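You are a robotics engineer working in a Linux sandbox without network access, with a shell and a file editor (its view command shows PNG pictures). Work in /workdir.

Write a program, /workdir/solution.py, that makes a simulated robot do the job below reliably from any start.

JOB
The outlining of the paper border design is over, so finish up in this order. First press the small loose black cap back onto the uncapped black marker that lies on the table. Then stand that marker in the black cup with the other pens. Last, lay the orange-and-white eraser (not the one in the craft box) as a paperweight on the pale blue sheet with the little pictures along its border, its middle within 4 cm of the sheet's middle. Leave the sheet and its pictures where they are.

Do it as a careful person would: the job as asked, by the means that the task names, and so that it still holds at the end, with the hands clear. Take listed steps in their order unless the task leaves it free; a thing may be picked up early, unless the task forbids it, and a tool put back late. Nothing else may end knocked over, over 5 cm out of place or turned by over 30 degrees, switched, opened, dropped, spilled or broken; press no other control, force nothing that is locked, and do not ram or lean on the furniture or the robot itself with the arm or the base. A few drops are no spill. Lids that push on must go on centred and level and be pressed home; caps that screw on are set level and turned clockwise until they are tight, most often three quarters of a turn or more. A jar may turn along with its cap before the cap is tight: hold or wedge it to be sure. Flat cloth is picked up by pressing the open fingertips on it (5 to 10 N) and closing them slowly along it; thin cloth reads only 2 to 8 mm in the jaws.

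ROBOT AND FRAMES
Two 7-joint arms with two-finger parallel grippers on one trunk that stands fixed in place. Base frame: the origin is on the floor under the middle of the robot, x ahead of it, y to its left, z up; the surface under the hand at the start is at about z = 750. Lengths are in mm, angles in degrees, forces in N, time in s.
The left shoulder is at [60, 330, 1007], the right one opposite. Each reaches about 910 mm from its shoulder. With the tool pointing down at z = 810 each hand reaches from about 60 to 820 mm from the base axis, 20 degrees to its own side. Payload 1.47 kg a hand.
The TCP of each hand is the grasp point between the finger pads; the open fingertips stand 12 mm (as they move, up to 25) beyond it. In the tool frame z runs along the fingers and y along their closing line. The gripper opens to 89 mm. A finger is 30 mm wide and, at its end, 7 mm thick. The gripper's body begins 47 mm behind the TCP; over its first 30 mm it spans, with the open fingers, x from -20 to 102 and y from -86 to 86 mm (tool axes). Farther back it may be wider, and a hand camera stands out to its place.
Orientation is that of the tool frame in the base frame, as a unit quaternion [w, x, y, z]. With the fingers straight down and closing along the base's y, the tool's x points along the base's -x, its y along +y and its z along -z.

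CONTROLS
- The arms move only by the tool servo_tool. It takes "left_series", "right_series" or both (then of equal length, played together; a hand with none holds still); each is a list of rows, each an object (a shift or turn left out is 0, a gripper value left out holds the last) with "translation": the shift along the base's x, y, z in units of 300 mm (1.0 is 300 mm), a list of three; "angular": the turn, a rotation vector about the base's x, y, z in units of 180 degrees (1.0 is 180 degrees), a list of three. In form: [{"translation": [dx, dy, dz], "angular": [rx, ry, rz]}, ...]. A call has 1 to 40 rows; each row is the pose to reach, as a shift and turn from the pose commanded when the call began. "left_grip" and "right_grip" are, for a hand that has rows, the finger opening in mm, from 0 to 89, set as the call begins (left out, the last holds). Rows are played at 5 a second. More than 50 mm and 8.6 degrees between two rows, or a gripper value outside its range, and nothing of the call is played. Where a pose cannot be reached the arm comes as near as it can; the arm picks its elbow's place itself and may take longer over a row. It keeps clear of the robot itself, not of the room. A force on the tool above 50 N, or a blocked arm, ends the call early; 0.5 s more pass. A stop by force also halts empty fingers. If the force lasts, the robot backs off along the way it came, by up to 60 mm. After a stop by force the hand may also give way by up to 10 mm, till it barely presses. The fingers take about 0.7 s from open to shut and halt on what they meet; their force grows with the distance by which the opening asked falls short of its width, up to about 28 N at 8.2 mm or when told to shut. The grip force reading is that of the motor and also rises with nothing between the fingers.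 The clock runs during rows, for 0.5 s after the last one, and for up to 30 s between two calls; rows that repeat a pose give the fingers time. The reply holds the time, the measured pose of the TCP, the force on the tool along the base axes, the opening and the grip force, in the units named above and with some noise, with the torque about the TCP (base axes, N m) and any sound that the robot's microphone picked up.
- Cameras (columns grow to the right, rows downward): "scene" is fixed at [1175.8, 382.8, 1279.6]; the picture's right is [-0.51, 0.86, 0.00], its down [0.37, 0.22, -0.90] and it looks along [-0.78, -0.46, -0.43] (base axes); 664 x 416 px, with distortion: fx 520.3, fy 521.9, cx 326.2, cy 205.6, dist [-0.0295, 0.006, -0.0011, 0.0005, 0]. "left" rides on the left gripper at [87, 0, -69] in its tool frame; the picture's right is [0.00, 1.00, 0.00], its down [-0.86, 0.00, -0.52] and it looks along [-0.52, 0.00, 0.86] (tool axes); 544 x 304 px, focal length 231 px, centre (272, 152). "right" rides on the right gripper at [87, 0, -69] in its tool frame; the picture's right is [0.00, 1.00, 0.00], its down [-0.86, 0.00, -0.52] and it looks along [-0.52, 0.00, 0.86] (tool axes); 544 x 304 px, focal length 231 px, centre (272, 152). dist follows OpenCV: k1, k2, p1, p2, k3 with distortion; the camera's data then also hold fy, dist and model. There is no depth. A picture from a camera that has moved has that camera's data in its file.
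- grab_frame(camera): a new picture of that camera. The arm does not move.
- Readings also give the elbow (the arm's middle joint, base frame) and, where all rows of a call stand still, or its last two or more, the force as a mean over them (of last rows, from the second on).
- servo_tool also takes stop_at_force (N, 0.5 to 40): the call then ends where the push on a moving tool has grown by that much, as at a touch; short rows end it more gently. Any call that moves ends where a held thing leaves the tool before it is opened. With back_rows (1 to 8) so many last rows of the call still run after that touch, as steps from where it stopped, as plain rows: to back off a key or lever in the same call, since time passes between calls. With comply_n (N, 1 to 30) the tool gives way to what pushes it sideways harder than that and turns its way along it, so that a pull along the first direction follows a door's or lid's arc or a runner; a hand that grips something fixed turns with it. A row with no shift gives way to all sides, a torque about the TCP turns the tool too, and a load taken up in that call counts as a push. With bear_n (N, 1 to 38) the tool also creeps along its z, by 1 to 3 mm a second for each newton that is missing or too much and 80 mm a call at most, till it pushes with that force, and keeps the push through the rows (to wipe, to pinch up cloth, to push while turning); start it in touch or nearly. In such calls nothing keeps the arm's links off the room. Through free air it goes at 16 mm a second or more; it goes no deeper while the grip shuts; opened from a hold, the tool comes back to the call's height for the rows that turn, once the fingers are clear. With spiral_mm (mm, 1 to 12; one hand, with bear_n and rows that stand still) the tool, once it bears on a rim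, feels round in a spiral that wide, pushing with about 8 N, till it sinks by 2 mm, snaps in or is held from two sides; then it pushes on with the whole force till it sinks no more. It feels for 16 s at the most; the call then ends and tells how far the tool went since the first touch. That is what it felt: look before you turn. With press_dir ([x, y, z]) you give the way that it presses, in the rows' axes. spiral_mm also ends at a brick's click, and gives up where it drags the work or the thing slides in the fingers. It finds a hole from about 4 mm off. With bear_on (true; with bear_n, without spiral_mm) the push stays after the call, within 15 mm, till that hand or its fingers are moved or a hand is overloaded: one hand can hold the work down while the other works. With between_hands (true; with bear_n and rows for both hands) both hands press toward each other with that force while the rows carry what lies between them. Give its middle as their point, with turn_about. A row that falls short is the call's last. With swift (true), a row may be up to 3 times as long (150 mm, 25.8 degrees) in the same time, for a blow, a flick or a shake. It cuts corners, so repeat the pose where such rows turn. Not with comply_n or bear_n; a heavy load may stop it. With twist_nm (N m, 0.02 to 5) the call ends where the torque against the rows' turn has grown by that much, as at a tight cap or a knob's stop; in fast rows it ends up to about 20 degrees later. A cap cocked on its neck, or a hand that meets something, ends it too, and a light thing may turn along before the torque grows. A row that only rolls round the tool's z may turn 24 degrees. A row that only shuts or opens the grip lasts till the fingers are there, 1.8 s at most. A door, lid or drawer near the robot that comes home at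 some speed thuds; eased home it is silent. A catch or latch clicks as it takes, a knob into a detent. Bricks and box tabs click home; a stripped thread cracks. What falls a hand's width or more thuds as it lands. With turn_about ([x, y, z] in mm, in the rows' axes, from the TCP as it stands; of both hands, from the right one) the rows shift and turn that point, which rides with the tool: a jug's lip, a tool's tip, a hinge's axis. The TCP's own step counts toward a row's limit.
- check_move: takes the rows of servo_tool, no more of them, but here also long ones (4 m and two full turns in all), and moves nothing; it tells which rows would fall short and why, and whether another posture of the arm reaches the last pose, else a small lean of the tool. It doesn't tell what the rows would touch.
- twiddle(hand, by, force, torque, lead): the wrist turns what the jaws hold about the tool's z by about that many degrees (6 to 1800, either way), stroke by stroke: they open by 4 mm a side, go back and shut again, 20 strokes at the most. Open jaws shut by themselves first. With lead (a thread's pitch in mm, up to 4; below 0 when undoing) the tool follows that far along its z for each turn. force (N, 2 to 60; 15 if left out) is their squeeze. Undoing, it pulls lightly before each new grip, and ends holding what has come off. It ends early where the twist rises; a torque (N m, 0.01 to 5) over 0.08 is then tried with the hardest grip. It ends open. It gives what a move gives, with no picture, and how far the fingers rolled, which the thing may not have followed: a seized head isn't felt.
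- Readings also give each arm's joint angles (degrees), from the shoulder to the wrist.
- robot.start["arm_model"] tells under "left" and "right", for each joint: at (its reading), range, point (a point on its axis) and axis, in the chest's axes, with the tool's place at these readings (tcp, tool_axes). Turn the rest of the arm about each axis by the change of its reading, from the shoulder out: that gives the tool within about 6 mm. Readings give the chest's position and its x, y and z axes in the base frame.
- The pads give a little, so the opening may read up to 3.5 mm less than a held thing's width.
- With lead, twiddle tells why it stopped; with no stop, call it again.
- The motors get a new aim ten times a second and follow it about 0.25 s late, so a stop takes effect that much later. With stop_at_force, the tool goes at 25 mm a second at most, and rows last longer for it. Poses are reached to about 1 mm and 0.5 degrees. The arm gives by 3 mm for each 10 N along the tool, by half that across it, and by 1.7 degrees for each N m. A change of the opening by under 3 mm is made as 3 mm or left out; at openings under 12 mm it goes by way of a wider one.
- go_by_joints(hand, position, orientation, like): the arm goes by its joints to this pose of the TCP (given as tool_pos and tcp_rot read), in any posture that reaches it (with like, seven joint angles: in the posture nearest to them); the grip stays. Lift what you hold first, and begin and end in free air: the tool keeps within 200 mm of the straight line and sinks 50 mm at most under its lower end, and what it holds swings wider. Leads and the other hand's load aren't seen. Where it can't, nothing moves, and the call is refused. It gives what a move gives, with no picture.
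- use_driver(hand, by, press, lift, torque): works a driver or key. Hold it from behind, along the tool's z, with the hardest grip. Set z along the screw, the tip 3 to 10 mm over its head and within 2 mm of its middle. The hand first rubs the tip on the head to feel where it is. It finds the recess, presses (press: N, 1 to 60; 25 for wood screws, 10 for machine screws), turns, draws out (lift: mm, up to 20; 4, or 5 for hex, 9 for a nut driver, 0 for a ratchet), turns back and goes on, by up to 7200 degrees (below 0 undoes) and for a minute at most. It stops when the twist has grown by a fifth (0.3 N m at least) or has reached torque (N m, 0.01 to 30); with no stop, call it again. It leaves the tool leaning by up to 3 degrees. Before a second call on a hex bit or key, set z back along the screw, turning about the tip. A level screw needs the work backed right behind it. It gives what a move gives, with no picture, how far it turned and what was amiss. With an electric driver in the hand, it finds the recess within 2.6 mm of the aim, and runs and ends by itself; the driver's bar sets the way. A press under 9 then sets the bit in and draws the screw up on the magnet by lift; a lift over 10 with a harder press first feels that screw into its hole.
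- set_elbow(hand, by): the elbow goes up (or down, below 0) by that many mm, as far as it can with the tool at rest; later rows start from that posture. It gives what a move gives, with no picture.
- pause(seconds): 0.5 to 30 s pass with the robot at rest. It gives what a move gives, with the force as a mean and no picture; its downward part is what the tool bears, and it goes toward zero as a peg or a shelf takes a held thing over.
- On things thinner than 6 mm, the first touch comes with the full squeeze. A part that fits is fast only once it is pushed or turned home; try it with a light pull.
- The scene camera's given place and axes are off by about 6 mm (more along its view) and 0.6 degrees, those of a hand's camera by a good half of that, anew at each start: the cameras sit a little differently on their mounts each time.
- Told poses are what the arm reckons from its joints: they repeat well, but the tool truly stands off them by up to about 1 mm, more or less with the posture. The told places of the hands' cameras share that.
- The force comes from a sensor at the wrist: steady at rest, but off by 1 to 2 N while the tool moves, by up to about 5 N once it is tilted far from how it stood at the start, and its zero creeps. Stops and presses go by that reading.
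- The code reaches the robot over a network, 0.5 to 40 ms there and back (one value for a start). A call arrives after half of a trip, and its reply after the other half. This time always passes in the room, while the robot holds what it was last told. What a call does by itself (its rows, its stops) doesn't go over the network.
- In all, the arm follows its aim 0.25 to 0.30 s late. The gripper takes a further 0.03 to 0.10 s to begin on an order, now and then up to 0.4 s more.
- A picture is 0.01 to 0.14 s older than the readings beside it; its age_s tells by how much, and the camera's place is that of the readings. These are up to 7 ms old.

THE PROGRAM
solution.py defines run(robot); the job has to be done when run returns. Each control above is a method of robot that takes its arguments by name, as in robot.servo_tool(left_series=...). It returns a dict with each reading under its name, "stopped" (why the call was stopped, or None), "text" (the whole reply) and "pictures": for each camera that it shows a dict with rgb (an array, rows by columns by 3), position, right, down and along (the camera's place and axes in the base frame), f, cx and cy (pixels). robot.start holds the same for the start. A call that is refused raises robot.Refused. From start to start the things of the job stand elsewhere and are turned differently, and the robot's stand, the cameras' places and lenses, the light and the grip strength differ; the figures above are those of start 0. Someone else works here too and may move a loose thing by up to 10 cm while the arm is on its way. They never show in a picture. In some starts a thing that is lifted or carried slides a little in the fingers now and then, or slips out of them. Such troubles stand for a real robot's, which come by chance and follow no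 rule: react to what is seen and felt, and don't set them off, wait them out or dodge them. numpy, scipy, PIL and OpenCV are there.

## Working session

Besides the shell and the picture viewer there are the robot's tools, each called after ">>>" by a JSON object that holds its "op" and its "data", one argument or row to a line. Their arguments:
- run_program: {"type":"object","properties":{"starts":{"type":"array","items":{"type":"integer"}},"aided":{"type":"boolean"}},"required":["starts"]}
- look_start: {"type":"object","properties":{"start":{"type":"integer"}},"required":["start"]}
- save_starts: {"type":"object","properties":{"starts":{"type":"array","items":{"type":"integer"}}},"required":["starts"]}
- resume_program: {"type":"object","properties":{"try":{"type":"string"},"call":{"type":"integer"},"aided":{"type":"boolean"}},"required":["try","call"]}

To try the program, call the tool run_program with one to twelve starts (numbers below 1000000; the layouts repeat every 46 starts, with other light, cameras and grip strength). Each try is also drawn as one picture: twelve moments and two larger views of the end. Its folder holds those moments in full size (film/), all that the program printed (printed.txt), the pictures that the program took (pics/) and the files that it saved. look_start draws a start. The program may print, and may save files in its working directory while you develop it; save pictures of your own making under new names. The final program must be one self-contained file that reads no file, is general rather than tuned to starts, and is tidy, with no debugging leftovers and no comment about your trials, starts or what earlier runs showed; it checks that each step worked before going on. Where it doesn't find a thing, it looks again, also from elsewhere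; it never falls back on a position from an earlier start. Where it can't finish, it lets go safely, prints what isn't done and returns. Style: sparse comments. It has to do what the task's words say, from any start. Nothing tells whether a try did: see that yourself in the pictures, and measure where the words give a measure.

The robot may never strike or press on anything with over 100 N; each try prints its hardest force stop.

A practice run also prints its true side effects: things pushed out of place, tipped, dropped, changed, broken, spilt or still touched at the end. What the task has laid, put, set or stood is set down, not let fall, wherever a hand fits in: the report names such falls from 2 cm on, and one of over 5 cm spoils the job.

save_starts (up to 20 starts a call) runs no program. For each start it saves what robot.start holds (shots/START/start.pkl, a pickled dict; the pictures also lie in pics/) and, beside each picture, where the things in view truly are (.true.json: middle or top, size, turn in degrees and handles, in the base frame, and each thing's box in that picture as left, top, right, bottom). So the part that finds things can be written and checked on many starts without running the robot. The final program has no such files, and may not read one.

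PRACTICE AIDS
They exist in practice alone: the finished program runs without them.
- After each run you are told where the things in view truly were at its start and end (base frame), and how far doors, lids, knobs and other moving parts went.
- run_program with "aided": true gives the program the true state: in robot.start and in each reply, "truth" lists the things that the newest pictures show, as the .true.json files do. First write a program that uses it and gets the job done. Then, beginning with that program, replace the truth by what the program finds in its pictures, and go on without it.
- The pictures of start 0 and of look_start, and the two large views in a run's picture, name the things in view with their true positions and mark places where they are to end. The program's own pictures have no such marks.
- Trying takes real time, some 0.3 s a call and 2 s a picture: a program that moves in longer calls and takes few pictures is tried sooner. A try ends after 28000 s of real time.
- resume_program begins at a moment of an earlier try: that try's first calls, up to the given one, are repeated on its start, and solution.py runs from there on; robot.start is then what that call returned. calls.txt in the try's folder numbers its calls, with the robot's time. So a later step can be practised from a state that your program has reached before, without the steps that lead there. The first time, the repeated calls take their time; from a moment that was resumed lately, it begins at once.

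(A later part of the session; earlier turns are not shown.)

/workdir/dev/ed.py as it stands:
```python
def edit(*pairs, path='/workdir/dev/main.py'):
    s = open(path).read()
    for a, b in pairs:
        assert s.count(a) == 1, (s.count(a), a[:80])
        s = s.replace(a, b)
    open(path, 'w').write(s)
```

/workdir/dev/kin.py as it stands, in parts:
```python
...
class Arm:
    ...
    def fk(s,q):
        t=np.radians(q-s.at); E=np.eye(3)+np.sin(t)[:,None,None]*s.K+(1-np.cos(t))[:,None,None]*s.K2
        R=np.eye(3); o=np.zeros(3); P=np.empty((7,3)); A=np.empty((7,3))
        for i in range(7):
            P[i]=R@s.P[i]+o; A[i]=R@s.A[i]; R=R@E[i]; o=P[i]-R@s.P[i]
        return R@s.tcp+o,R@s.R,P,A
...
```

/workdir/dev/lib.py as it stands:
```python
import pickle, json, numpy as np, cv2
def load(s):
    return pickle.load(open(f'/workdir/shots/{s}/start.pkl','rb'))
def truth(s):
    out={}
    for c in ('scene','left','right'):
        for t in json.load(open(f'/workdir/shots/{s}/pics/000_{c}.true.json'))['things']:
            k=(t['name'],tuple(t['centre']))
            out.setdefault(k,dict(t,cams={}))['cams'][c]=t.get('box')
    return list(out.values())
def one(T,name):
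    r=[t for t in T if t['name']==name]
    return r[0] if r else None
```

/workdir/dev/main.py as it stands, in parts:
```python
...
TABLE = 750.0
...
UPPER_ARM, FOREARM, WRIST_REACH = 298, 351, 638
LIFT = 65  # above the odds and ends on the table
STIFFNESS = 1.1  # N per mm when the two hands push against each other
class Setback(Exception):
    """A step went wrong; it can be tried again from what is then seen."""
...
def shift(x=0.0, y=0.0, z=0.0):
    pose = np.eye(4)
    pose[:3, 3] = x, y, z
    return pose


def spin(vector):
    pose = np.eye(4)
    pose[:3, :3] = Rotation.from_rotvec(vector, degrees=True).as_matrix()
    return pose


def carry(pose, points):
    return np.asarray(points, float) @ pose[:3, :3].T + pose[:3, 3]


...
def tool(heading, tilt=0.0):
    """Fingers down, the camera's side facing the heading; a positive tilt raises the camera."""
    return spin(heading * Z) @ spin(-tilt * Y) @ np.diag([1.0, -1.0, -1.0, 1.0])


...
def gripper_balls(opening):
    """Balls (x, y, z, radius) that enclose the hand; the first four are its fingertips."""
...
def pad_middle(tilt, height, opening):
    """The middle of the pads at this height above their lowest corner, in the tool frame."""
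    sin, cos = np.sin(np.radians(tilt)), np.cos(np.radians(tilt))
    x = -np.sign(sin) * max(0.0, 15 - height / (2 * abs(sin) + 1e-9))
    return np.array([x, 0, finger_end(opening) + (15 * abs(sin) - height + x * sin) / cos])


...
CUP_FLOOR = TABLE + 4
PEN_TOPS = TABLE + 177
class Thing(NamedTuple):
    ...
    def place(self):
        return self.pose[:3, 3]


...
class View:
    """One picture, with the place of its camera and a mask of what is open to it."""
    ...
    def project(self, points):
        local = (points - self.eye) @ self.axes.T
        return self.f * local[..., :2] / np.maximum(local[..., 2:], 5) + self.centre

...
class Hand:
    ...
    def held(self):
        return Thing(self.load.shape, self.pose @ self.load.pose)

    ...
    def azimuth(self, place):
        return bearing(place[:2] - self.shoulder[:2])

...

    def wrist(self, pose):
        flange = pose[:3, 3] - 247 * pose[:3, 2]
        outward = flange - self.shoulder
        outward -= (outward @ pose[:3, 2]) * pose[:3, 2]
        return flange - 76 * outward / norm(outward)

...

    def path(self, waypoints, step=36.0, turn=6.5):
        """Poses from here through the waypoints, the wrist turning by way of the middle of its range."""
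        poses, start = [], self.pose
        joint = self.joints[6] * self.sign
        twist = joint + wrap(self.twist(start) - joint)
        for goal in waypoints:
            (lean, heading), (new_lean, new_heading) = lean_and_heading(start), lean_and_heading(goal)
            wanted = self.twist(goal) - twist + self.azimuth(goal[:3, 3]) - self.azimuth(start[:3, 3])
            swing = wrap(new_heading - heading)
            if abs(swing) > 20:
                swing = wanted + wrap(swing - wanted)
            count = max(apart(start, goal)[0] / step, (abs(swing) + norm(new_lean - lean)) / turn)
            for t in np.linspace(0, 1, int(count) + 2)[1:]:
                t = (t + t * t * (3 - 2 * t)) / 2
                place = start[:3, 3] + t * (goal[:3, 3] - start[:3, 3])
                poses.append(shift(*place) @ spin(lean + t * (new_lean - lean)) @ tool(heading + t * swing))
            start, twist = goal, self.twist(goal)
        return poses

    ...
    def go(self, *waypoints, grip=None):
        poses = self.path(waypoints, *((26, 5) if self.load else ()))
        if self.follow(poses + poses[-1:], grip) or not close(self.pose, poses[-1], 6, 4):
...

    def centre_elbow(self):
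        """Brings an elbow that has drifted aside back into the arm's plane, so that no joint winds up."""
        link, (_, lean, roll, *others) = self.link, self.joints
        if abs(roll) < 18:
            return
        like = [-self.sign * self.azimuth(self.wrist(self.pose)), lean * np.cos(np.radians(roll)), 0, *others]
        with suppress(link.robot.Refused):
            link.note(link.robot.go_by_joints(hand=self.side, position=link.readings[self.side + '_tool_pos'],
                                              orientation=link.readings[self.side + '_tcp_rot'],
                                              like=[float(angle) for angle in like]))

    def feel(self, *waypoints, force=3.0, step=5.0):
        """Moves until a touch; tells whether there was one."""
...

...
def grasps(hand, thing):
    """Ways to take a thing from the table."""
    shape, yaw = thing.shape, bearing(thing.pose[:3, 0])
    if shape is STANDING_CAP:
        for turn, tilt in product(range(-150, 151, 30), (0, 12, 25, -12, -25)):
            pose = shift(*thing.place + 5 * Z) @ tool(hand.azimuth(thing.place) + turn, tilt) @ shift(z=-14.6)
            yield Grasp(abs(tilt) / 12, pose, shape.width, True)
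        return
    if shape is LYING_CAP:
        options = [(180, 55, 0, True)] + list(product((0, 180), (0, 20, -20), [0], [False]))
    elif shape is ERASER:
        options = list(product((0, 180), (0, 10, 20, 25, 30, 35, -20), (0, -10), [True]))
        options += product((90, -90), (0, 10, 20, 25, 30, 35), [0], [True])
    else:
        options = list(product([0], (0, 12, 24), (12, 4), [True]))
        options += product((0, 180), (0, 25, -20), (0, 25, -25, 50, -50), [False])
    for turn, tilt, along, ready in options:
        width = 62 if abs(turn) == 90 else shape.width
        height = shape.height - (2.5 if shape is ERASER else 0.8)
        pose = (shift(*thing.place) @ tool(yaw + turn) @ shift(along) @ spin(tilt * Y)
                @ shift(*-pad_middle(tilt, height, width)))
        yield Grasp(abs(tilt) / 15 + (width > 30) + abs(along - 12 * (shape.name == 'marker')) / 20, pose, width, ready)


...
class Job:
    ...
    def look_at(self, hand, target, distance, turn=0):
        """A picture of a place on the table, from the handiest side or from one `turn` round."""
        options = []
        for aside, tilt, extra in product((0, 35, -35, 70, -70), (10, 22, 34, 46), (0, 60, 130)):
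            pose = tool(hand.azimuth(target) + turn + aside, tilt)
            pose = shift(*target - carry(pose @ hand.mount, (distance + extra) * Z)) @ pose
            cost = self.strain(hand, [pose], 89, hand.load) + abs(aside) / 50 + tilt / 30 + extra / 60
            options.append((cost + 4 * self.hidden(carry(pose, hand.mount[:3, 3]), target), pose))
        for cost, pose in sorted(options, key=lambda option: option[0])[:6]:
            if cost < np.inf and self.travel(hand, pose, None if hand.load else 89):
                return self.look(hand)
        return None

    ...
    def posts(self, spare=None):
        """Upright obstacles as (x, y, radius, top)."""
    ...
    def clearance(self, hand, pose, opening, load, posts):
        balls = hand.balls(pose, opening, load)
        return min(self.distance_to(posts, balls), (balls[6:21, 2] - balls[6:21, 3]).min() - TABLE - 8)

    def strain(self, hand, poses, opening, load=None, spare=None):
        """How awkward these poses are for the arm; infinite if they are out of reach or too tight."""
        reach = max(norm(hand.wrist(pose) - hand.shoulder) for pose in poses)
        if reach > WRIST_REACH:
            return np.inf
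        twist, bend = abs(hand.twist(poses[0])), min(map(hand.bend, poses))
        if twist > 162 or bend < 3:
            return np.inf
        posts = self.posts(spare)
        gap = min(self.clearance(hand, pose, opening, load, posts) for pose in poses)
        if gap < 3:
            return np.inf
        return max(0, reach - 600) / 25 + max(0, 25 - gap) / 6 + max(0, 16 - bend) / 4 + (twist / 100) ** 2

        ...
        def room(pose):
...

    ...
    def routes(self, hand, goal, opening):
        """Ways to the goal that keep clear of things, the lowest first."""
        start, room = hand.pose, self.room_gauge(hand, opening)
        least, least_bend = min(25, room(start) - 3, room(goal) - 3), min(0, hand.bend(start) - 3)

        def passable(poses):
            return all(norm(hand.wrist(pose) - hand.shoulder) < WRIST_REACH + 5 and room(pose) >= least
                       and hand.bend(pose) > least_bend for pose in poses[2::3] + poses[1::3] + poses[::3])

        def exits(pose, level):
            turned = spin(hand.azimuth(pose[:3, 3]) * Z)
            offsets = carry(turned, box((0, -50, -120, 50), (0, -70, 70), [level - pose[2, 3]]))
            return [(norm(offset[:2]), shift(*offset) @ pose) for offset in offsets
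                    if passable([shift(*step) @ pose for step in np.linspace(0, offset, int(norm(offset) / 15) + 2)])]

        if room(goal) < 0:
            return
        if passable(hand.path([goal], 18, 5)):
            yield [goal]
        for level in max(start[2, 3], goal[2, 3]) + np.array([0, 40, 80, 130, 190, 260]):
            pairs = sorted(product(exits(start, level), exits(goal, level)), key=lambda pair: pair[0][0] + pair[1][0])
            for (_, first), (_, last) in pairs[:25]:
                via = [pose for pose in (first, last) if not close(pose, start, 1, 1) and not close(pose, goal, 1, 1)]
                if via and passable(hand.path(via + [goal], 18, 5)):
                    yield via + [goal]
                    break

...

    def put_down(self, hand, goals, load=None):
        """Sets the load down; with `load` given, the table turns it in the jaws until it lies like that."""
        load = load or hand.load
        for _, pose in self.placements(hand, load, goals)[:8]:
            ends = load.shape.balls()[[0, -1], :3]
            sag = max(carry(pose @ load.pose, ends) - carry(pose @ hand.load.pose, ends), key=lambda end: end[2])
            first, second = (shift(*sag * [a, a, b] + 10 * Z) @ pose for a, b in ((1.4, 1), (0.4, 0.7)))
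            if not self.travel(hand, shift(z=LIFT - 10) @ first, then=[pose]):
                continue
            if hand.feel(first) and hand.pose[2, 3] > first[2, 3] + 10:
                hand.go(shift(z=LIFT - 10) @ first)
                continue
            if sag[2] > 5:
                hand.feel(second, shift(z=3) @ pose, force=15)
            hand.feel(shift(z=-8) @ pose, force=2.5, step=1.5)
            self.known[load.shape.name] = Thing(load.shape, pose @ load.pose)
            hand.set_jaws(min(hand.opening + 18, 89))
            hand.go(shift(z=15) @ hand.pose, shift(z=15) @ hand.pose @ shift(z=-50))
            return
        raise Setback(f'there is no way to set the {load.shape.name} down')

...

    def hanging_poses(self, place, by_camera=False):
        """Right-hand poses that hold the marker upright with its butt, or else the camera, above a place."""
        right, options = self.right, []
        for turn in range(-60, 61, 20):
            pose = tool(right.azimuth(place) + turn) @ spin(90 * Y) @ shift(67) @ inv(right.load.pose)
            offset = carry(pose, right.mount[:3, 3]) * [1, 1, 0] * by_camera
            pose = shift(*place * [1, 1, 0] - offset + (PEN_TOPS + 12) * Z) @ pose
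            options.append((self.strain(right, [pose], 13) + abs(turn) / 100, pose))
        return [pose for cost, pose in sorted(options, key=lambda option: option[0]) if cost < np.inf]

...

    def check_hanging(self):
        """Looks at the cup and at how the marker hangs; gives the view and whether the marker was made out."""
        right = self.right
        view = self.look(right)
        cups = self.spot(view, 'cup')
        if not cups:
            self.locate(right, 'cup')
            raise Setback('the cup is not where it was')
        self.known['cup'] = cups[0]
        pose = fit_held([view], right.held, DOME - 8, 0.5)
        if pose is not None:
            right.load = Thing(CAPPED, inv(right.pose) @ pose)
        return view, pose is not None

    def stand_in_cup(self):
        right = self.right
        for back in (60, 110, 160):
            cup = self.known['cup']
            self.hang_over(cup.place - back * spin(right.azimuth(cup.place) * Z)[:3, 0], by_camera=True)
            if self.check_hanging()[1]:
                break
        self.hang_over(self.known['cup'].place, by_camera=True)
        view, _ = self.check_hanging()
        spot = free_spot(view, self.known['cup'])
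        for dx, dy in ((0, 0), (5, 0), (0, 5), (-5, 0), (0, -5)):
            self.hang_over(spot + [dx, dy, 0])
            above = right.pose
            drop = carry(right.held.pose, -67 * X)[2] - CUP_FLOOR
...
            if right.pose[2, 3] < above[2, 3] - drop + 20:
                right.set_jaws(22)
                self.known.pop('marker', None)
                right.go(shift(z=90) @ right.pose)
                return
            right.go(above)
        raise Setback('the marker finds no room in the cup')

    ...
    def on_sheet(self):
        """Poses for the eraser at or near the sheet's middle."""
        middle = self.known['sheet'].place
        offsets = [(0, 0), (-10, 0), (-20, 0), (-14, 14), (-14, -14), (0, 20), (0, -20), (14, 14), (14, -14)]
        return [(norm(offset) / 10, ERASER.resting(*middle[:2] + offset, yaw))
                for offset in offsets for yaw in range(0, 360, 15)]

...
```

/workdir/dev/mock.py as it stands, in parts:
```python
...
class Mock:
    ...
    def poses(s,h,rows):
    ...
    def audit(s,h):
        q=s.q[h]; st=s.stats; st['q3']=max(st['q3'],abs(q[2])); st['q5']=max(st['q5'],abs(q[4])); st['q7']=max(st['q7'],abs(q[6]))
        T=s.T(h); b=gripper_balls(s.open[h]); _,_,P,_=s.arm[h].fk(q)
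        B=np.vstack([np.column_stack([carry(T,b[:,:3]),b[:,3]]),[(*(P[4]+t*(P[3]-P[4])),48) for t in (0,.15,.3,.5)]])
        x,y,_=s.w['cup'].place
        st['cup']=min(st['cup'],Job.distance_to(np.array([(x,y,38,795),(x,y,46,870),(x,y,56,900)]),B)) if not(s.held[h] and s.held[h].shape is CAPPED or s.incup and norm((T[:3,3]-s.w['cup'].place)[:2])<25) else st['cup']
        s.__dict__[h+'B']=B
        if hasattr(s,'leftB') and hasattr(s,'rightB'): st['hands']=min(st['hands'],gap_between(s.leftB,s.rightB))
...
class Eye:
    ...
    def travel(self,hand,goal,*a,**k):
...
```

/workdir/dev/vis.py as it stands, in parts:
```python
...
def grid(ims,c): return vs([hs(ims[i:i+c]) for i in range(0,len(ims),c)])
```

>>> {"op": "run_program", "data": {
  "starts": [15],
  "aided": true
}}

```text
start 15: the program ran to its end; ended at 32 s after 12 calls; force stops 0; side effects: none; picture: runs/017_start15/film.png
truly, at the start (base frame, mm): permanent marker middle [387.0, 230.0, 756.0], turned 90.0 degrees; pen cup middle [503.0, 49.0, 796.0], turned -80.0 degrees; eraser middle [378.0, -85.0, 756.0], turned -12.0 degrees; border sheet middle [787.0, -105.0, 750.0], its own corners [[904.0, -237.0, 750.0], [885.0, 41.0, 750.0], [670.0, 27.0, 750.0], [689.0, -252.0, 750.0]], 100% lying open; ballpoint pen cap middle [525.0, 16.0, 876.0], turned -43.0 degrees; gel pen cap middle [537.0, 28.0, 882.0], turned 2.0 degrees; felt pen cap middle [544.0, 47.0, 888.0], turned 49.0 degrees; highlighter cap middle [490.0, 39.0, 848.0], turned 69.0 degrees; pencil middle [507.0, 15.0, 840.0], turned -91.0 degrees; paint marker cap middle [487.0, 58.0, 864.0], turned -46.0 degrees; felt pen cap middle [541.0, 66.0, 894.0], turned 98.0 degrees; whiteboard marker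 cap middle [501.0, 67.0, 871.0], turned -142.0 degrees; felt pen cap middle [528.0, 81.0, 886.0], turned 149.0 degrees; ballpoint pen middle [520.0, 22.0, 821.0], turned -43.0 degrees; gel pen middle [530.0, 32.0, 824.0], turned 2.0 degrees; highlighter middle [490.0, 39.0, 807.0], turned 69.0 degrees
truly, at the end (base frame, mm): permanent marker middle [387.0, 230.0, 756.0], turned 90.0 degrees; pen cup middle [503.0, 49.0, 796.0], turned -80.0 degrees; eraser middle [378.0, -85.0, 756.0], turned -12.0 degrees; border sheet middle [787.0, -105.0, 750.0], its own corners [[904.0, -237.0, 750.0], [885.0, 41.0, 750.0], [670.0, 27.0, 750.0], [689.0, -252.0, 750.0]], 100% lying open; pencil middle [507.0, 15.0, 840.0], turned -91.0 degrees; ballpoint pen cap middle [525.0, 16.0, 876.0], turned -43.0 degrees; gel pen cap middle [537.0, 28.0, 882.0], turned 2.0 degrees; felt pen middle [535.0, 48.0, 827.0], turned 49.0 degrees; felt pen cap middle [544.0, 47.0, 888.0], turned 49.0 degrees; paint marker cap middle [487.0, 58.0, 864.0], turned -46.0 degrees; paint marker middle [487.0, 58.0, 815.0], turned -46.0 degrees; felt pen middle [533.0, 62.0, 830.0], turned 98.0 degrees; whiteboard marker cap middle [501.0, 67.0, 871.0], turned -142.0 degrees; whiteboard marker middle [501.0, 67.0, 818.0], turned -142.0 degrees; felt pen cap middle [541.0, 66.0, 894.0], turned 98.0 degrees; felt pen middle [522.0, 74.0, 826.0], turned 149.0 degrees
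truly, parts that move: roller drum turns from 0 (shut) to 360 (open) degrees: 0.6 at the start, 0.6 to 0.6 on the way, 0.6 at the end; box latch turns from 0 (shut) to 128 (open) degrees: 128 at the start, 128 to 128 on the way, 128 at the end; binder clip jaw turns from 0 (shut) to 35 (open) degrees: -0 at the start, -0 to -0 on the way, -0 at the end; binder clip jaw turns from 0 (shut) to 35 (open) degrees: -0 at the start, -0 to -0 on the way, -0 at the end; binder clip jaw turns from 0 (shut) to 35 (open) degrees: -0 at the start, -0 to -0 on the way, -0 at the end
```

```bash
cd /workdir && cat > dev/t3.py <<'E'
import sys,pickle,glob; sys.path.insert(0,'dev')
from main import *
from kin import Arm
from vis import grid
model,log=pickle.load(open(sorted(glob.glob('runs/*_start15'))[-1]+'/log.pkl','rb'))
arms={s:Arm(model[s],np.array([0,0,1007.])) for s in model}
ims=[]
for c,p,qr,Tr,ql,Tl in log:
    cam=shift(*p['position']); cam[:3,:3]=np.column_stack([p['right'],p['down'],p['along']]); v=View(p,cam)
    sc=1.4 if c=='scene' else 1.7
    im=cv2.resize(p['rgb'][:,:,::-1],None,fx=sc,fy=sc,interpolation=cv2.INTER_CUBIC)
    for q,T,a in ((qr,Tr,'right'),(ql,Tl,'left')):
        if a==c: continue
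        _,_,P,A=arms[a].fk(np.array(q)); b=gripper_balls(89)
        f=A[4]*np.sign(A[4]@(P[4]-P[3]))
        B=np.vstack([np.column_stack([carry(T,b[:,:3]),b[:,3]]),[(*(P[4]-t*f),48) for t in (0,70,140)]])
        for x in B[10:]:
            u=(v.project(x[:3])+.5)*sc; r=v.f*x[3]/norm(x[:3]-v.eye)*sc
            cv2.circle(im,(int(u[0]),int(u[1])),int(r),(0,160,0),1)
        print(a,np.round(q))
    ims.append(im)
cv2.imwrite('pics/g.png',grid(ims,2))
E
python dev/t3.py
```

```text
right [16. 51.  0. 76. -2. 23.  2.]
left [  -1.   34.  -15.  103.   93.  106. -135.]
right [16. 51.  0. 76. -2. 23.  2.]
right [ 18.  10.   4. 125.  -1.  44.   1.]
left [  -1.   34.  -15.  103.   93.  106. -135.]
right [ 18.  10.   4. 125.  -1.  44.   1.]
```

View /workdir/pics/g.png

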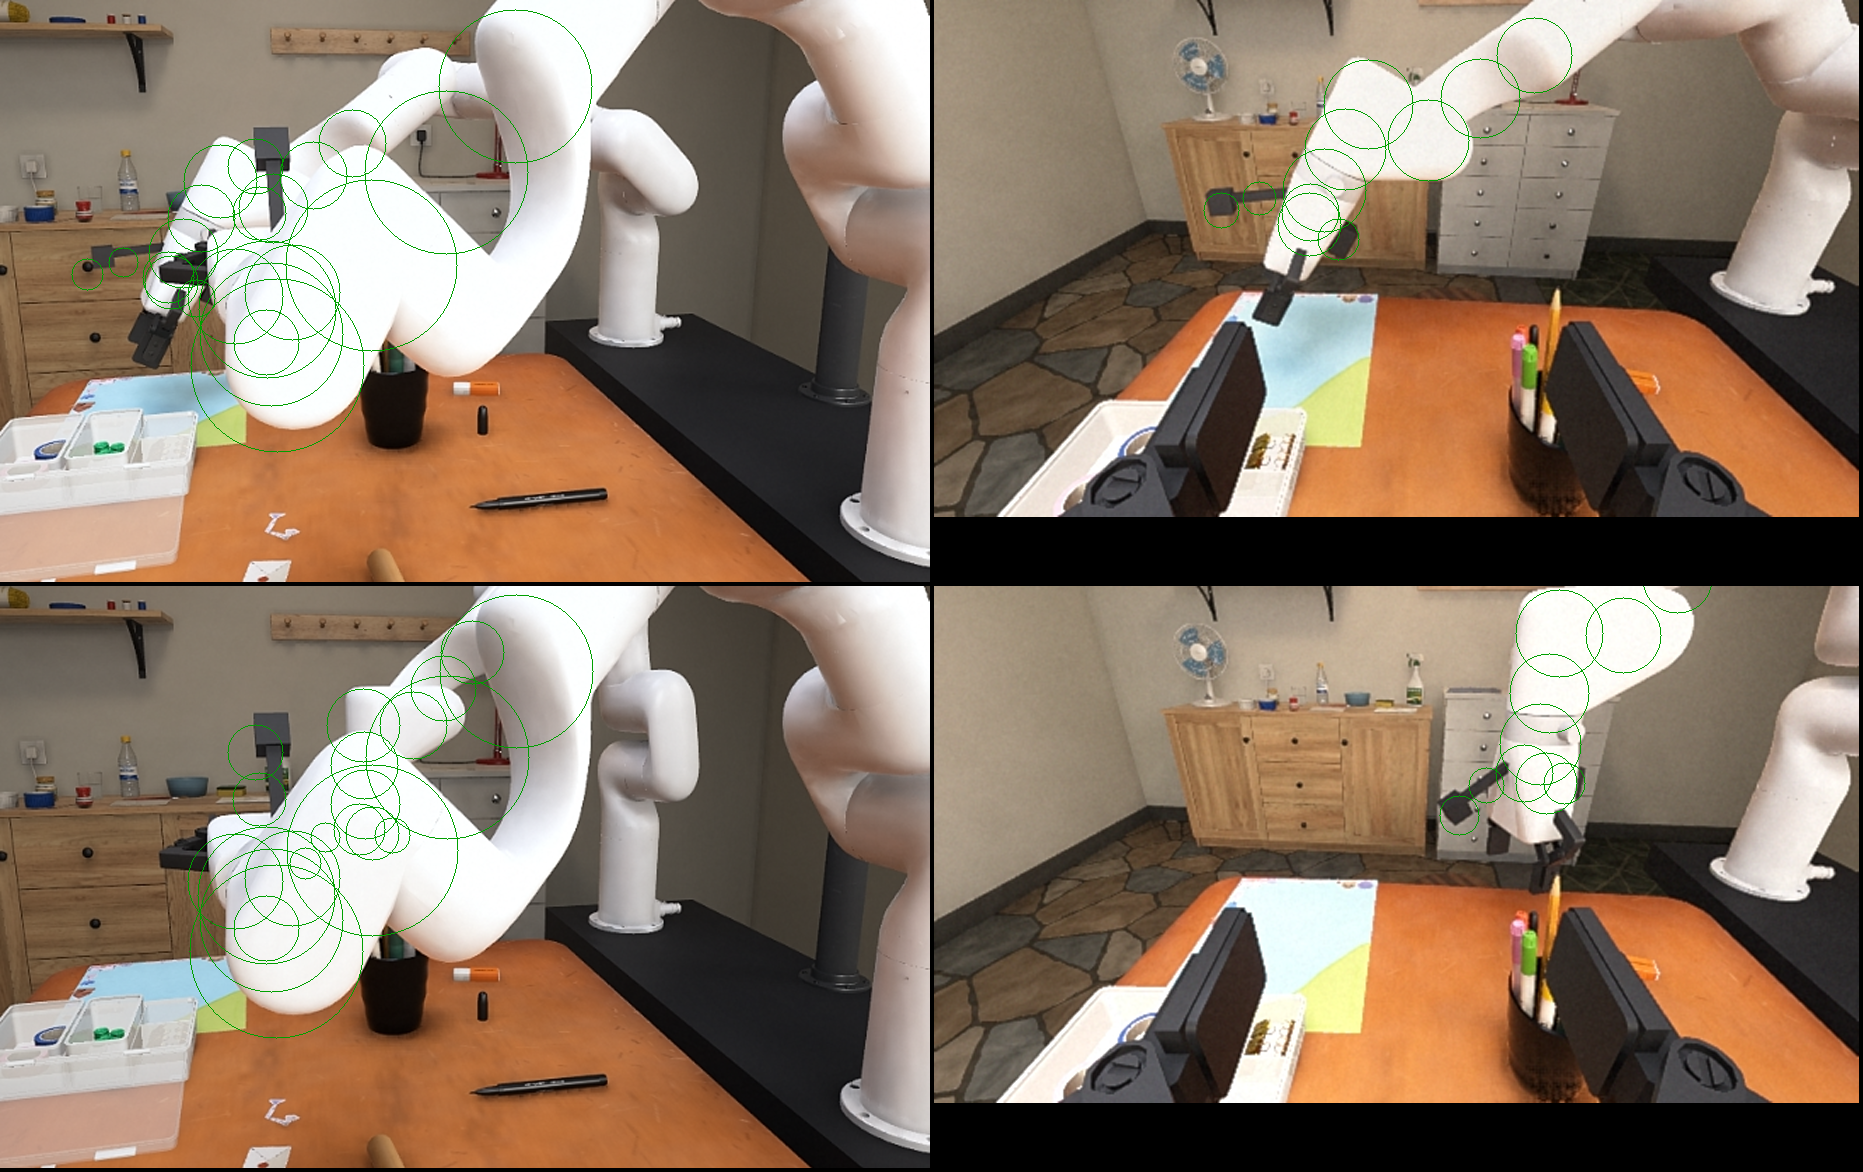

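```bash
cd /workdir && cat > dev/t3.py <<'E'
import sys,pickle,glob; sys.path.insert(0,'dev')
from main import *
from kin import Arm
from vis import grid
from lib import load
model,log=pickle.load(open(sorted(glob.glob('runs/*_start15'))[-1]+'/log.pkl','rb'))
arms={s:Arm(model[s],np.array([0,0,1007.])) for s in model}
ims=[]
items=[(p,qr,ql) for c,p,qr,Tr,ql,Tl in log[:1]]
for n in (2,5,9):
    s=load(n); items.append((s['pictures']['scene'],s['right_joint angles'],s['left_joint angles']))
for p,qr,ql in items:
    cam=shift(*p['position']); cam[:3,:3]=np.column_stack([p['right'],p['down'],p['along']]); v=View(p,cam)
    sc=1.2
    im=cv2.resize(p['rgb'][:,:,::-1],None,fx=sc,fy=sc,interpolation=cv2.INTER_CUBIC)
    for q,a in ((qr,'right'),(ql,'left')):
        _,_,P,A=arms[a].fk(np.array(q))
        f=A[4]*np.sign(A[4]@(P[4]-P[3]))
        for col,x in (((0,160,0),(*P[4],44)),((0,0,255),(*(P[4]+72*A[5]),42)),((255,0,0),(*(P[4]-72*A[5]),42))):
            x=np.array(x); u=(v.project(x[:3])+.5)*sc; r=v.f*x[3]/norm(x[:3]-v.eye)*sc
            cv2.circle(im,(int(u[0]),int(u[1])),int(r),col,1)
    ims.append(im[:400])
cv2.imwrite('pics/g.png',grid(ims,2))
E
python dev/t3.py
```

```text
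(no output)
```

View /workdir/pics/g.png

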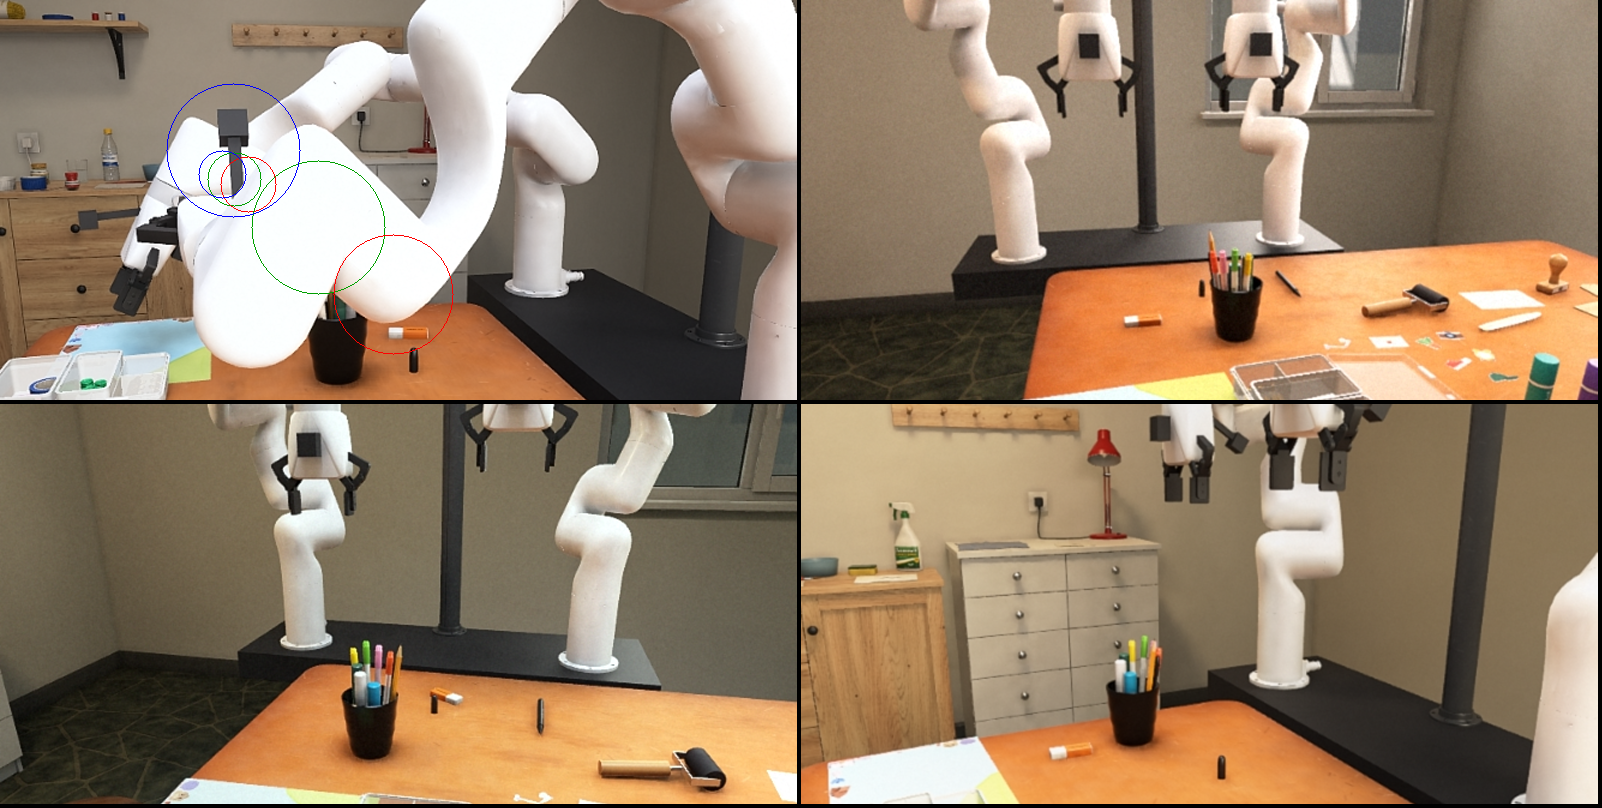

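```bash
cd /workdir && python - <<'E'
import sys,re; sys.path.insert(0,'dev')
from ed import edit
s=open('dev/main.py').read()
def between(a,b): i=s.index(a); return s[i:s.index(b,i)]
edit((between("    def wrist(self, pose):", "    def path(self"), '''    def forearm(self, pose):
        """The wrist's place and the forearm's direction, with the elbow on top."""
        flange, behind = pose[:3, 3] - 247 * pose[:3, 2], self.shoulder
        for _ in range(3):
            outward = flange - behind - ((flange - behind) @ pose[:3, 2]) * pose[:3, 2]
            wrist = flange - 76 * outward / norm(outward)
            out = wrist - self.shoulder
            length, level = norm(out), norm(out[:2])
            corner = np.arccos(min(1, (FOREARM ** 2 + length ** 2 - UPPER_ARM ** 2) / (2 * FOREARM * length)))
            slope = np.arctan2(out[2], level) - corner - np.radians(13)
            direction = np.array([*out[:2] * np.cos(slope) / level, np.sin(slope)])
            behind = wrist - direction * level / max(np.cos(slope), 0.1)
        return wrist, direction

    def stretch(self, pose):
        """The wrist's distance from the shoulder, and how far the tool points below the line of the forearm."""
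        wrist, direction = self.forearm(pose)
        below = (direction * direction[2] - Z) / norm(direction[:2])
        return norm(wrist - self.shoulder), np.degrees(np.arcsin(np.clip(pose[:3, 2] @ below, -1, 1)))

    def balls(self, pose, opening, load=None):
        """Balls that enclose the hand, the wrist, the forearm and the load."""
        hand, (wrist, direction) = gripper_balls(opening), self.forearm(pose)
        outer = self.sign * np.cross(direction, pose[:3, 2])
        outer /= norm(outer) + 1e-9
        groups = [np.column_stack([carry(pose, hand[:, :3]), hand[:, 3]]),
                  [(*wrist - back * direction + aside * outer, radius) for back, aside, radius in ARM_BALLS]]
        if load:
            thing = load.shape.balls()
            groups.append(np.column_stack([carry(pose @ load.pose, thing[:, :3]), thing[:, 3]]))
        return np.vstack(groups)

'''),
("LIFT = 65", "ARM_BALLS = (0, 0, 46), (0, 66, 38), (65, 55, 38), (140, 0, 52), (220, 0, 48)\nLIFT = 65"),
("self.azimuth(self.wrist(self.pose))", "self.azimuth(self.forearm(self.pose)[0])"),
("""        reach = max(norm(hand.wrist(pose) - hand.shoulder) for pose in poses)
        if reach > WRIST_REACH:
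            return np.inf
        twist, bend = abs(hand.twist(poses[0])), min(map(hand.bend, poses))
        if twist > 162 or bend < 3:
            return np.inf
""", """        reach, bend = 0, 90
        for length, angle in map(hand.stretch, poses):
            reach, bend = max(reach, length), min(bend, angle)
            if reach > WRIST_REACH or bend < 3:  # near zero the wrist could turn over
                return np.inf
        twist = abs(hand.twist(poses[0]))
        if twist > 162:
            return np.inf
"""),
("min(0, hand.bend(start) - 3)\n", "min(0, hand.stretch(start)[1] - 3)\n"),
("""            return all(norm(hand.wrist(pose) - hand.shoulder) < WRIST_REACH + 5 and room(pose) >= least
                       and hand.bend(pose) > least_bend for pose in poses[2::3] + poses[1::3] + poses[::3])
""", """            for pose in poses[2::3] + poses[1::3] + poses[::3]:
                reach, bend = hand.stretch(pose)
                if reach > WRIST_REACH + 5 or bend < least_bend or room(pose) < least:
                    return False
            return True
"""),
("(balls[6:21, 2] - balls[6:21, 3]).min() - TABLE - 8", "(balls[6:23, 2] - balls[6:23, 3]).min() - TABLE - 8"),
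)
edit(("[(*(P[4]+t*(P[3]-P[4])),48) for t in (0,.15,.3,.5)]", "[(*(P[4]-a*A[4]*np.sign(A[4]@(P[4]-P[3]))+c*A[5]*(1 if h=='left' else -1)),r) for a,c,r in ARM_BALLS]"),("_,_,P,_=s.arm[h].fk(q)","_,_,P,A=s.arm[h].fk(q)"),path='dev/mock.py')
E
cat > dev/t4.py <<'E'
import sys; sys.path.insert(0,'dev')
from mock import *
def search(n):
    R=Mock(n,0,0,0); job=Job(R); job.known=dict(cup=R.w['cup']); posts=job.posts(); mid=R.w['sheet'].place
    out=[]
    for hand in job.link.hands:
        res=[]
        az=hand.azimuth(mid)
        for tilt,hd,(ox,oy) in product(range(15,56,5),range(-75,76,10),product(range(-40,41,10),repeat=2)):
            if np.hypot(ox,oy)>42: continue
            pose=shift(mid[0]+ox,mid[1]+oy,756)@tool(az+hd,tilt)@shift(*-pad_middle(tilt,3.5,22))
            r,b=hand.stretch(pose)
            if r>640 or b<3: continue
            res.append((job.clearance(hand,pose,40,None,posts),np.hypot(ox,oy),tilt,hd,ox,oy,r,b))
        res=np.array(res)
        for lim in (21,32,42):
            k=res[res[:,1]<lim] if len(res) else []
            if len(k): out.append(f'{n} {hand.side} {lim} {k[k[:,0].argmax()]}')
    return out
if __name__=='__main__':
    from multiprocessing import Pool
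    for o in Pool(2).map(search,(14,17,4,39,1,25)): print('\n'.join(o))
E
python dev/t4.py
```

```text
14 left 21 [-11.  20.  55. -15. -20.   0. 640.   3.]
14 left 32 [ 16.  32.  55. -25. -30.  10. 637.   6.]
14 left 42 [ 21.  36.  50. -25. -30.  20. 638.  12.]
14 right 21 [ 31.  20.  20.  -5. -20.   0. 636.  45.]
14 right 32 [ 31.  28.  20. -25. -20. -20. 637.  47.]
14 right 42 [ 31.  41.  15. -25. -40. -10. 638.  53.]
17 left 21 [-14.  20.  55. -15. -20.   0. 640.   3.]
17 left 32 [  4.  32.  50.  -5. -10.  30. 637.   6.]
17 left 42 [ 16.  41.  50. -15. -10.  40. 638.  10.]
17 right 21 [  7.  14.  55.  45.  10. -10. 631.  14.]
17 right 32 [ 18.  28.  55.  45.  20. -20. 639.  16.]
17 right 42 [ 18.  41.  45.  45.  10. -40. 637.  26.]
4 left 21 [ 24.  20.  45. -45.   0.  20. 639.  26.]
4 left 32 [ 28.  32.  35. -25.  10.  30. 631.  27.]
4 left 42 [ 30.  41.  30. -25.  10.  40. 639.  37.]
4 right 21 [ 21.  20.  50.  55.  20.   0. 639.  25.]
4 right 32 [ 26.  28.  40.  45.  20. -20. 624.  27.]
4 right 42 [ 30.  36.  30.  45.  20. -30. 637.  41.]
39 left 21 [-25.  20.  50. -15.   0.  20. 638.   9.]
39 left 32 [-11.  30.  55. -25.   0.  30. 638.   7.]
39 left 42 [ -5.  41.  50. -15.  10.  40. 637.   9.]
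39 right 21 [ 21.  20.  50.  65.  20.   0. 640.  30.]
39 right 32 [ 31.  32.  25.  45.  30. -10. 634.  45.]
39 right 42 [ 31.  36.  25.  45.  30. -20. 633.  44.]
1 left 21 [ 28.  20.  35. -35.   0.  20. 637.  32.]
1 left 32 [ 30.  32.  30. -35. -10.  30. 636.  37.]
1 left 42 [ 31.  41.  25. -25. -10.  40. 635.  41.]
1 right 21 [ 20.  20.  40. -55.   0.  20. 638.  35.]
1 right 32 [ 24.  30.  45. -55.   0.  30. 639.  30.]
1 right 42 [ 24.  41.  45. -55. -10.  40. 636.  30.]
25 left 21 [ 28.  14.  35. -15. -10.  10. 635.  27.]
25 left 32 [ 30.  32.  30.  -5. -10.  30. 636.  32.]
25 left 42 [ 30.  36.  30. -25. -20.  30. 639.  36.]
25 right 21 [ 30.  14.  15. -45. -10.  10. 638.  56.]
25 right 32 [ 31.  32.  15. -35. -10.  30. 638.  54.]
25 right 42 [ 31.  36.  15. -45. -20.  30. 636.  55.]
```

```bash
cd /workdir && python - <<'E'
import sys,re; sys.path.insert(0,'dev')
from ed import edit
s=open('dev/main.py').read()
def between(a,b): i=s.index(a); return s[i:s.index(b,i)]
edit(
("max(0, 25 - gap) / 6", "max(0, 25 - gap) ** 2 / 60"),
("""        options = list(product((0, 180), (0, 10, 20, 25, 30, 35, -20), (0, -10), [True]))
        options += product((90, -90), (0, 10, 20, 25, 30, 35), [0], [True])
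""", """        options = list(product((0, 180), (0, 15, 22, 30, 38, 46, 54, -20), (0, -18, 18), [True]))
        options += product((90, -90), (0, 15, 22, 30), [0], [True])
"""),
(between("        options = []\n        for cost, goal in goals:", "    def put_down("), """        options = []
        relative = [inv(spin(roll * X) @ load.pose) if False else spin(roll * X) @ inv(load.pose) for roll in (0, 180)]
        for cost, goal in goals:
            pose = min((goal @ each for each in relative), key=lambda pose: pose[2, 2] > 0)
            if norm(pose[:3, 3] - 247 * pose[:3, 2] - hand.shoulder) < WRIST_REACH + 76:
                poses = [pose, shift(z=LIFT) @ pose, shift(z=15) @ pose @ shift(z=-50)]
                options.append((cost + self.strain(hand, poses, load.shape.width + 22, spare=load.shape.name), pose))
        return sorted((option for option in options if option[0] < np.inf), key=lambda option: option[0])

"""),
("[inv(spin(roll * X) @ load.pose) if False else spin", "[spin"),
("""        offsets = [(0, 0), (-10, 0), (-20, 0), (-14, 14), (-14, -14), (0, 20), (0, -20), (14, 14), (14, -14)]
""", """        offsets = [(0, 0), (-10, 0)] + [carry(spin(angle * Z), 20 * X)[:2] for angle in range(0, 360, 45)]
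"""),
(between("    def hanging_poses(", "    def check_hanging("), '''    def hanging(self, place, height, turn, lean):
        """The right hand's pose that has the marker's butt at this height over a place, its top leaning back."""
        marker = tool(self.right.azimuth(place) + turn, lean) @ spin(90 * Y) @ shift(67)
        return shift(*place[:2], height) @ marker @ inv(self.right.load.pose)

    def hang_over(self, place, by_camera=False):
        """Brings the marker's butt, or else the camera, above a place; gives the turn and the lean."""
        right, options = self.right, []
        for turn, lean in product(range(-60, 61, 20), (0, 6, 12, 18, 24)):
            pose = self.hanging(place, PEN_TOPS + 12, turn, lean)
            if by_camera:
                pose = shift(*(place - carry(pose, right.mount[:3, 3]))[:2]) @ pose
            options.append((self.strain(right, [pose], 13) + abs(turn) / 100 + lean / 5, pose, turn, lean))
        for cost, pose, turn, lean in sorted(options, key=lambda option: option[0])[:5]:
            if cost < np.inf and self.travel(right, pose):
                return turn, lean
        raise Setback('the marker cannot be brought over the cup')

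'''),
("""            self.hang_over(spot + [dx, dy, 0])
            above = right.pose
            drop = carry(right.held.pose, -67 * X)[2] - CUP_FLOOR
            if not right.feel(shift(z=18 - drop) @ above):
                right.feel(shift(z=-10 - drop) @ above, force=2.5, step=1.5)
            if right.pose[2, 3] < above[2, 3] - drop + 20:
""", """            turn, lean = self.hang_over(spot + [dx, dy, 0])
            above, below = right.pose, self.hanging(spot + [dx, dy, 0], CUP_FLOOR, turn, lean / 3)
            if not right.feel(shift(z=18) @ below):
                right.feel(shift(z=-10) @ below, force=2.5, step=1.5)
            if right.pose[2, 3] < below[2, 3] + 20:
"""),
("                right.go(shift(z=90) @ right.pose)\n", "                right.go(shift(z=40) @ right.pose, shift(z=90) @ right.pose @ shift(z=-15))\n"),
)
E
time python dev/mock.py "range(46)" "[0]" 0 0 2>&1 | tail -30; grep -o "^[0-9]*/\|cpu[0-9]*\|off[0-9]*\|cup-\?[0-9]*\|moved" dev/mock.out | tr '\n' ' ' | sed 's/ \([0-9]*\/\)/\n\1/g' | paste - - - - 
```

```text
4/4 ok off20 calls105 cpu8 carry2467 cup-1 hands15 q3101 q564 q7160 dev42 resets5 
14/14 FAIL off314 calls116 cpu67 carry1461 cup51 hands15 q327 q573 q7154 dev5 resets2 7x there is no way to take eraser.; 1x Stopping: too many setbacks.; 1x Not done: lay eraser on sheet.
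17/17 FAIL off354 calls118 cpu71 carry1545 cup57 hands15 q330 q573 q7154 dev6 resets4 7x there is no way to take eraser.; 1x Stopping: too many setbacks.; 1x Not done: lay eraser on sheet.
27/27 ok off0 calls104 cpu7 carry1930 cup2 hands15 q351 q573 q7154 dev5 resets4 
32/32 ok off0 calls104 cpu7 carry2344 cup50 hands15 q3106 q555 q7148 dev14 resets4 
44 of 46 {'q3': 106, 'q5': 80, 'q7': 173, 'dev': 42, 'short': 0, 'noroute': 0} [('there is no way to take eraser.', 14), ('Stopping: too many setbacks.', 2), ('Not done: lay eraser on sheet.', 2)]
0/ off0 cpu8 cup51	1/ off0 cpu6 cup21	2/ off0 cpu6 cup34	3/ off0 cpu5 cup35
4/ off20 cpu8 cup-1	5/ off0 cpu6 cup40	6/ off0 cpu5 cup29	7/ off0 cpu8 cup42
8/ off0 cpu6 cup47	9/ off0 cpu4 cup38	10/ off0 cpu8 cup30	11/ off10 cpu5 cup39
12/ off0 cpu7 cup40	13/ off0 cpu6 cup45	14/ off314 cpu67 cup51	15/ off0 cpu6 cup19
16/ off0 cpu3 cup10	17/ off354 cpu71 cup57	18/ off0 cpu8 cup30	19/ off0 cpu4 cup19
20/ off20 cpu5 cup19	21/ off0 cpu7 cup52	22/ off0 cpu6 cup52	23/ off0 cpu6 cup10
24/ off0 cpu7 cup84	25/ off0 cpu7 cup28	26/ off0 cpu6 cup33	27/ off0 cpu7 cup2
28/ off0 cpu8 cup53	29/ off0 cpu3 cup68	30/ off0 cpu4 cup21	31/ off0 cpu4 cup17
32/ off0 cpu7 cup50	33/ off0 cpu6 cup5	34/ off0 cpu6 cup18	35/ off0 cpu6 cup73
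36/ off0 cpu4 cup26	37/ off0 cpu4 cup21	38/ off0 cpu4 cup29	39/ off20 cpu9 cup13
40/ off0 cpu7 cup36	41/ off0 cpu5 cup27	42/ off0 cpu5 cup27	43/ off0 cpu5 cup87
44/ off0 cpu3 cup10	45/ off0 cpu5 cup34 		
real	3m23.735s
user	6m35.417s
sys	0m0.585s
```

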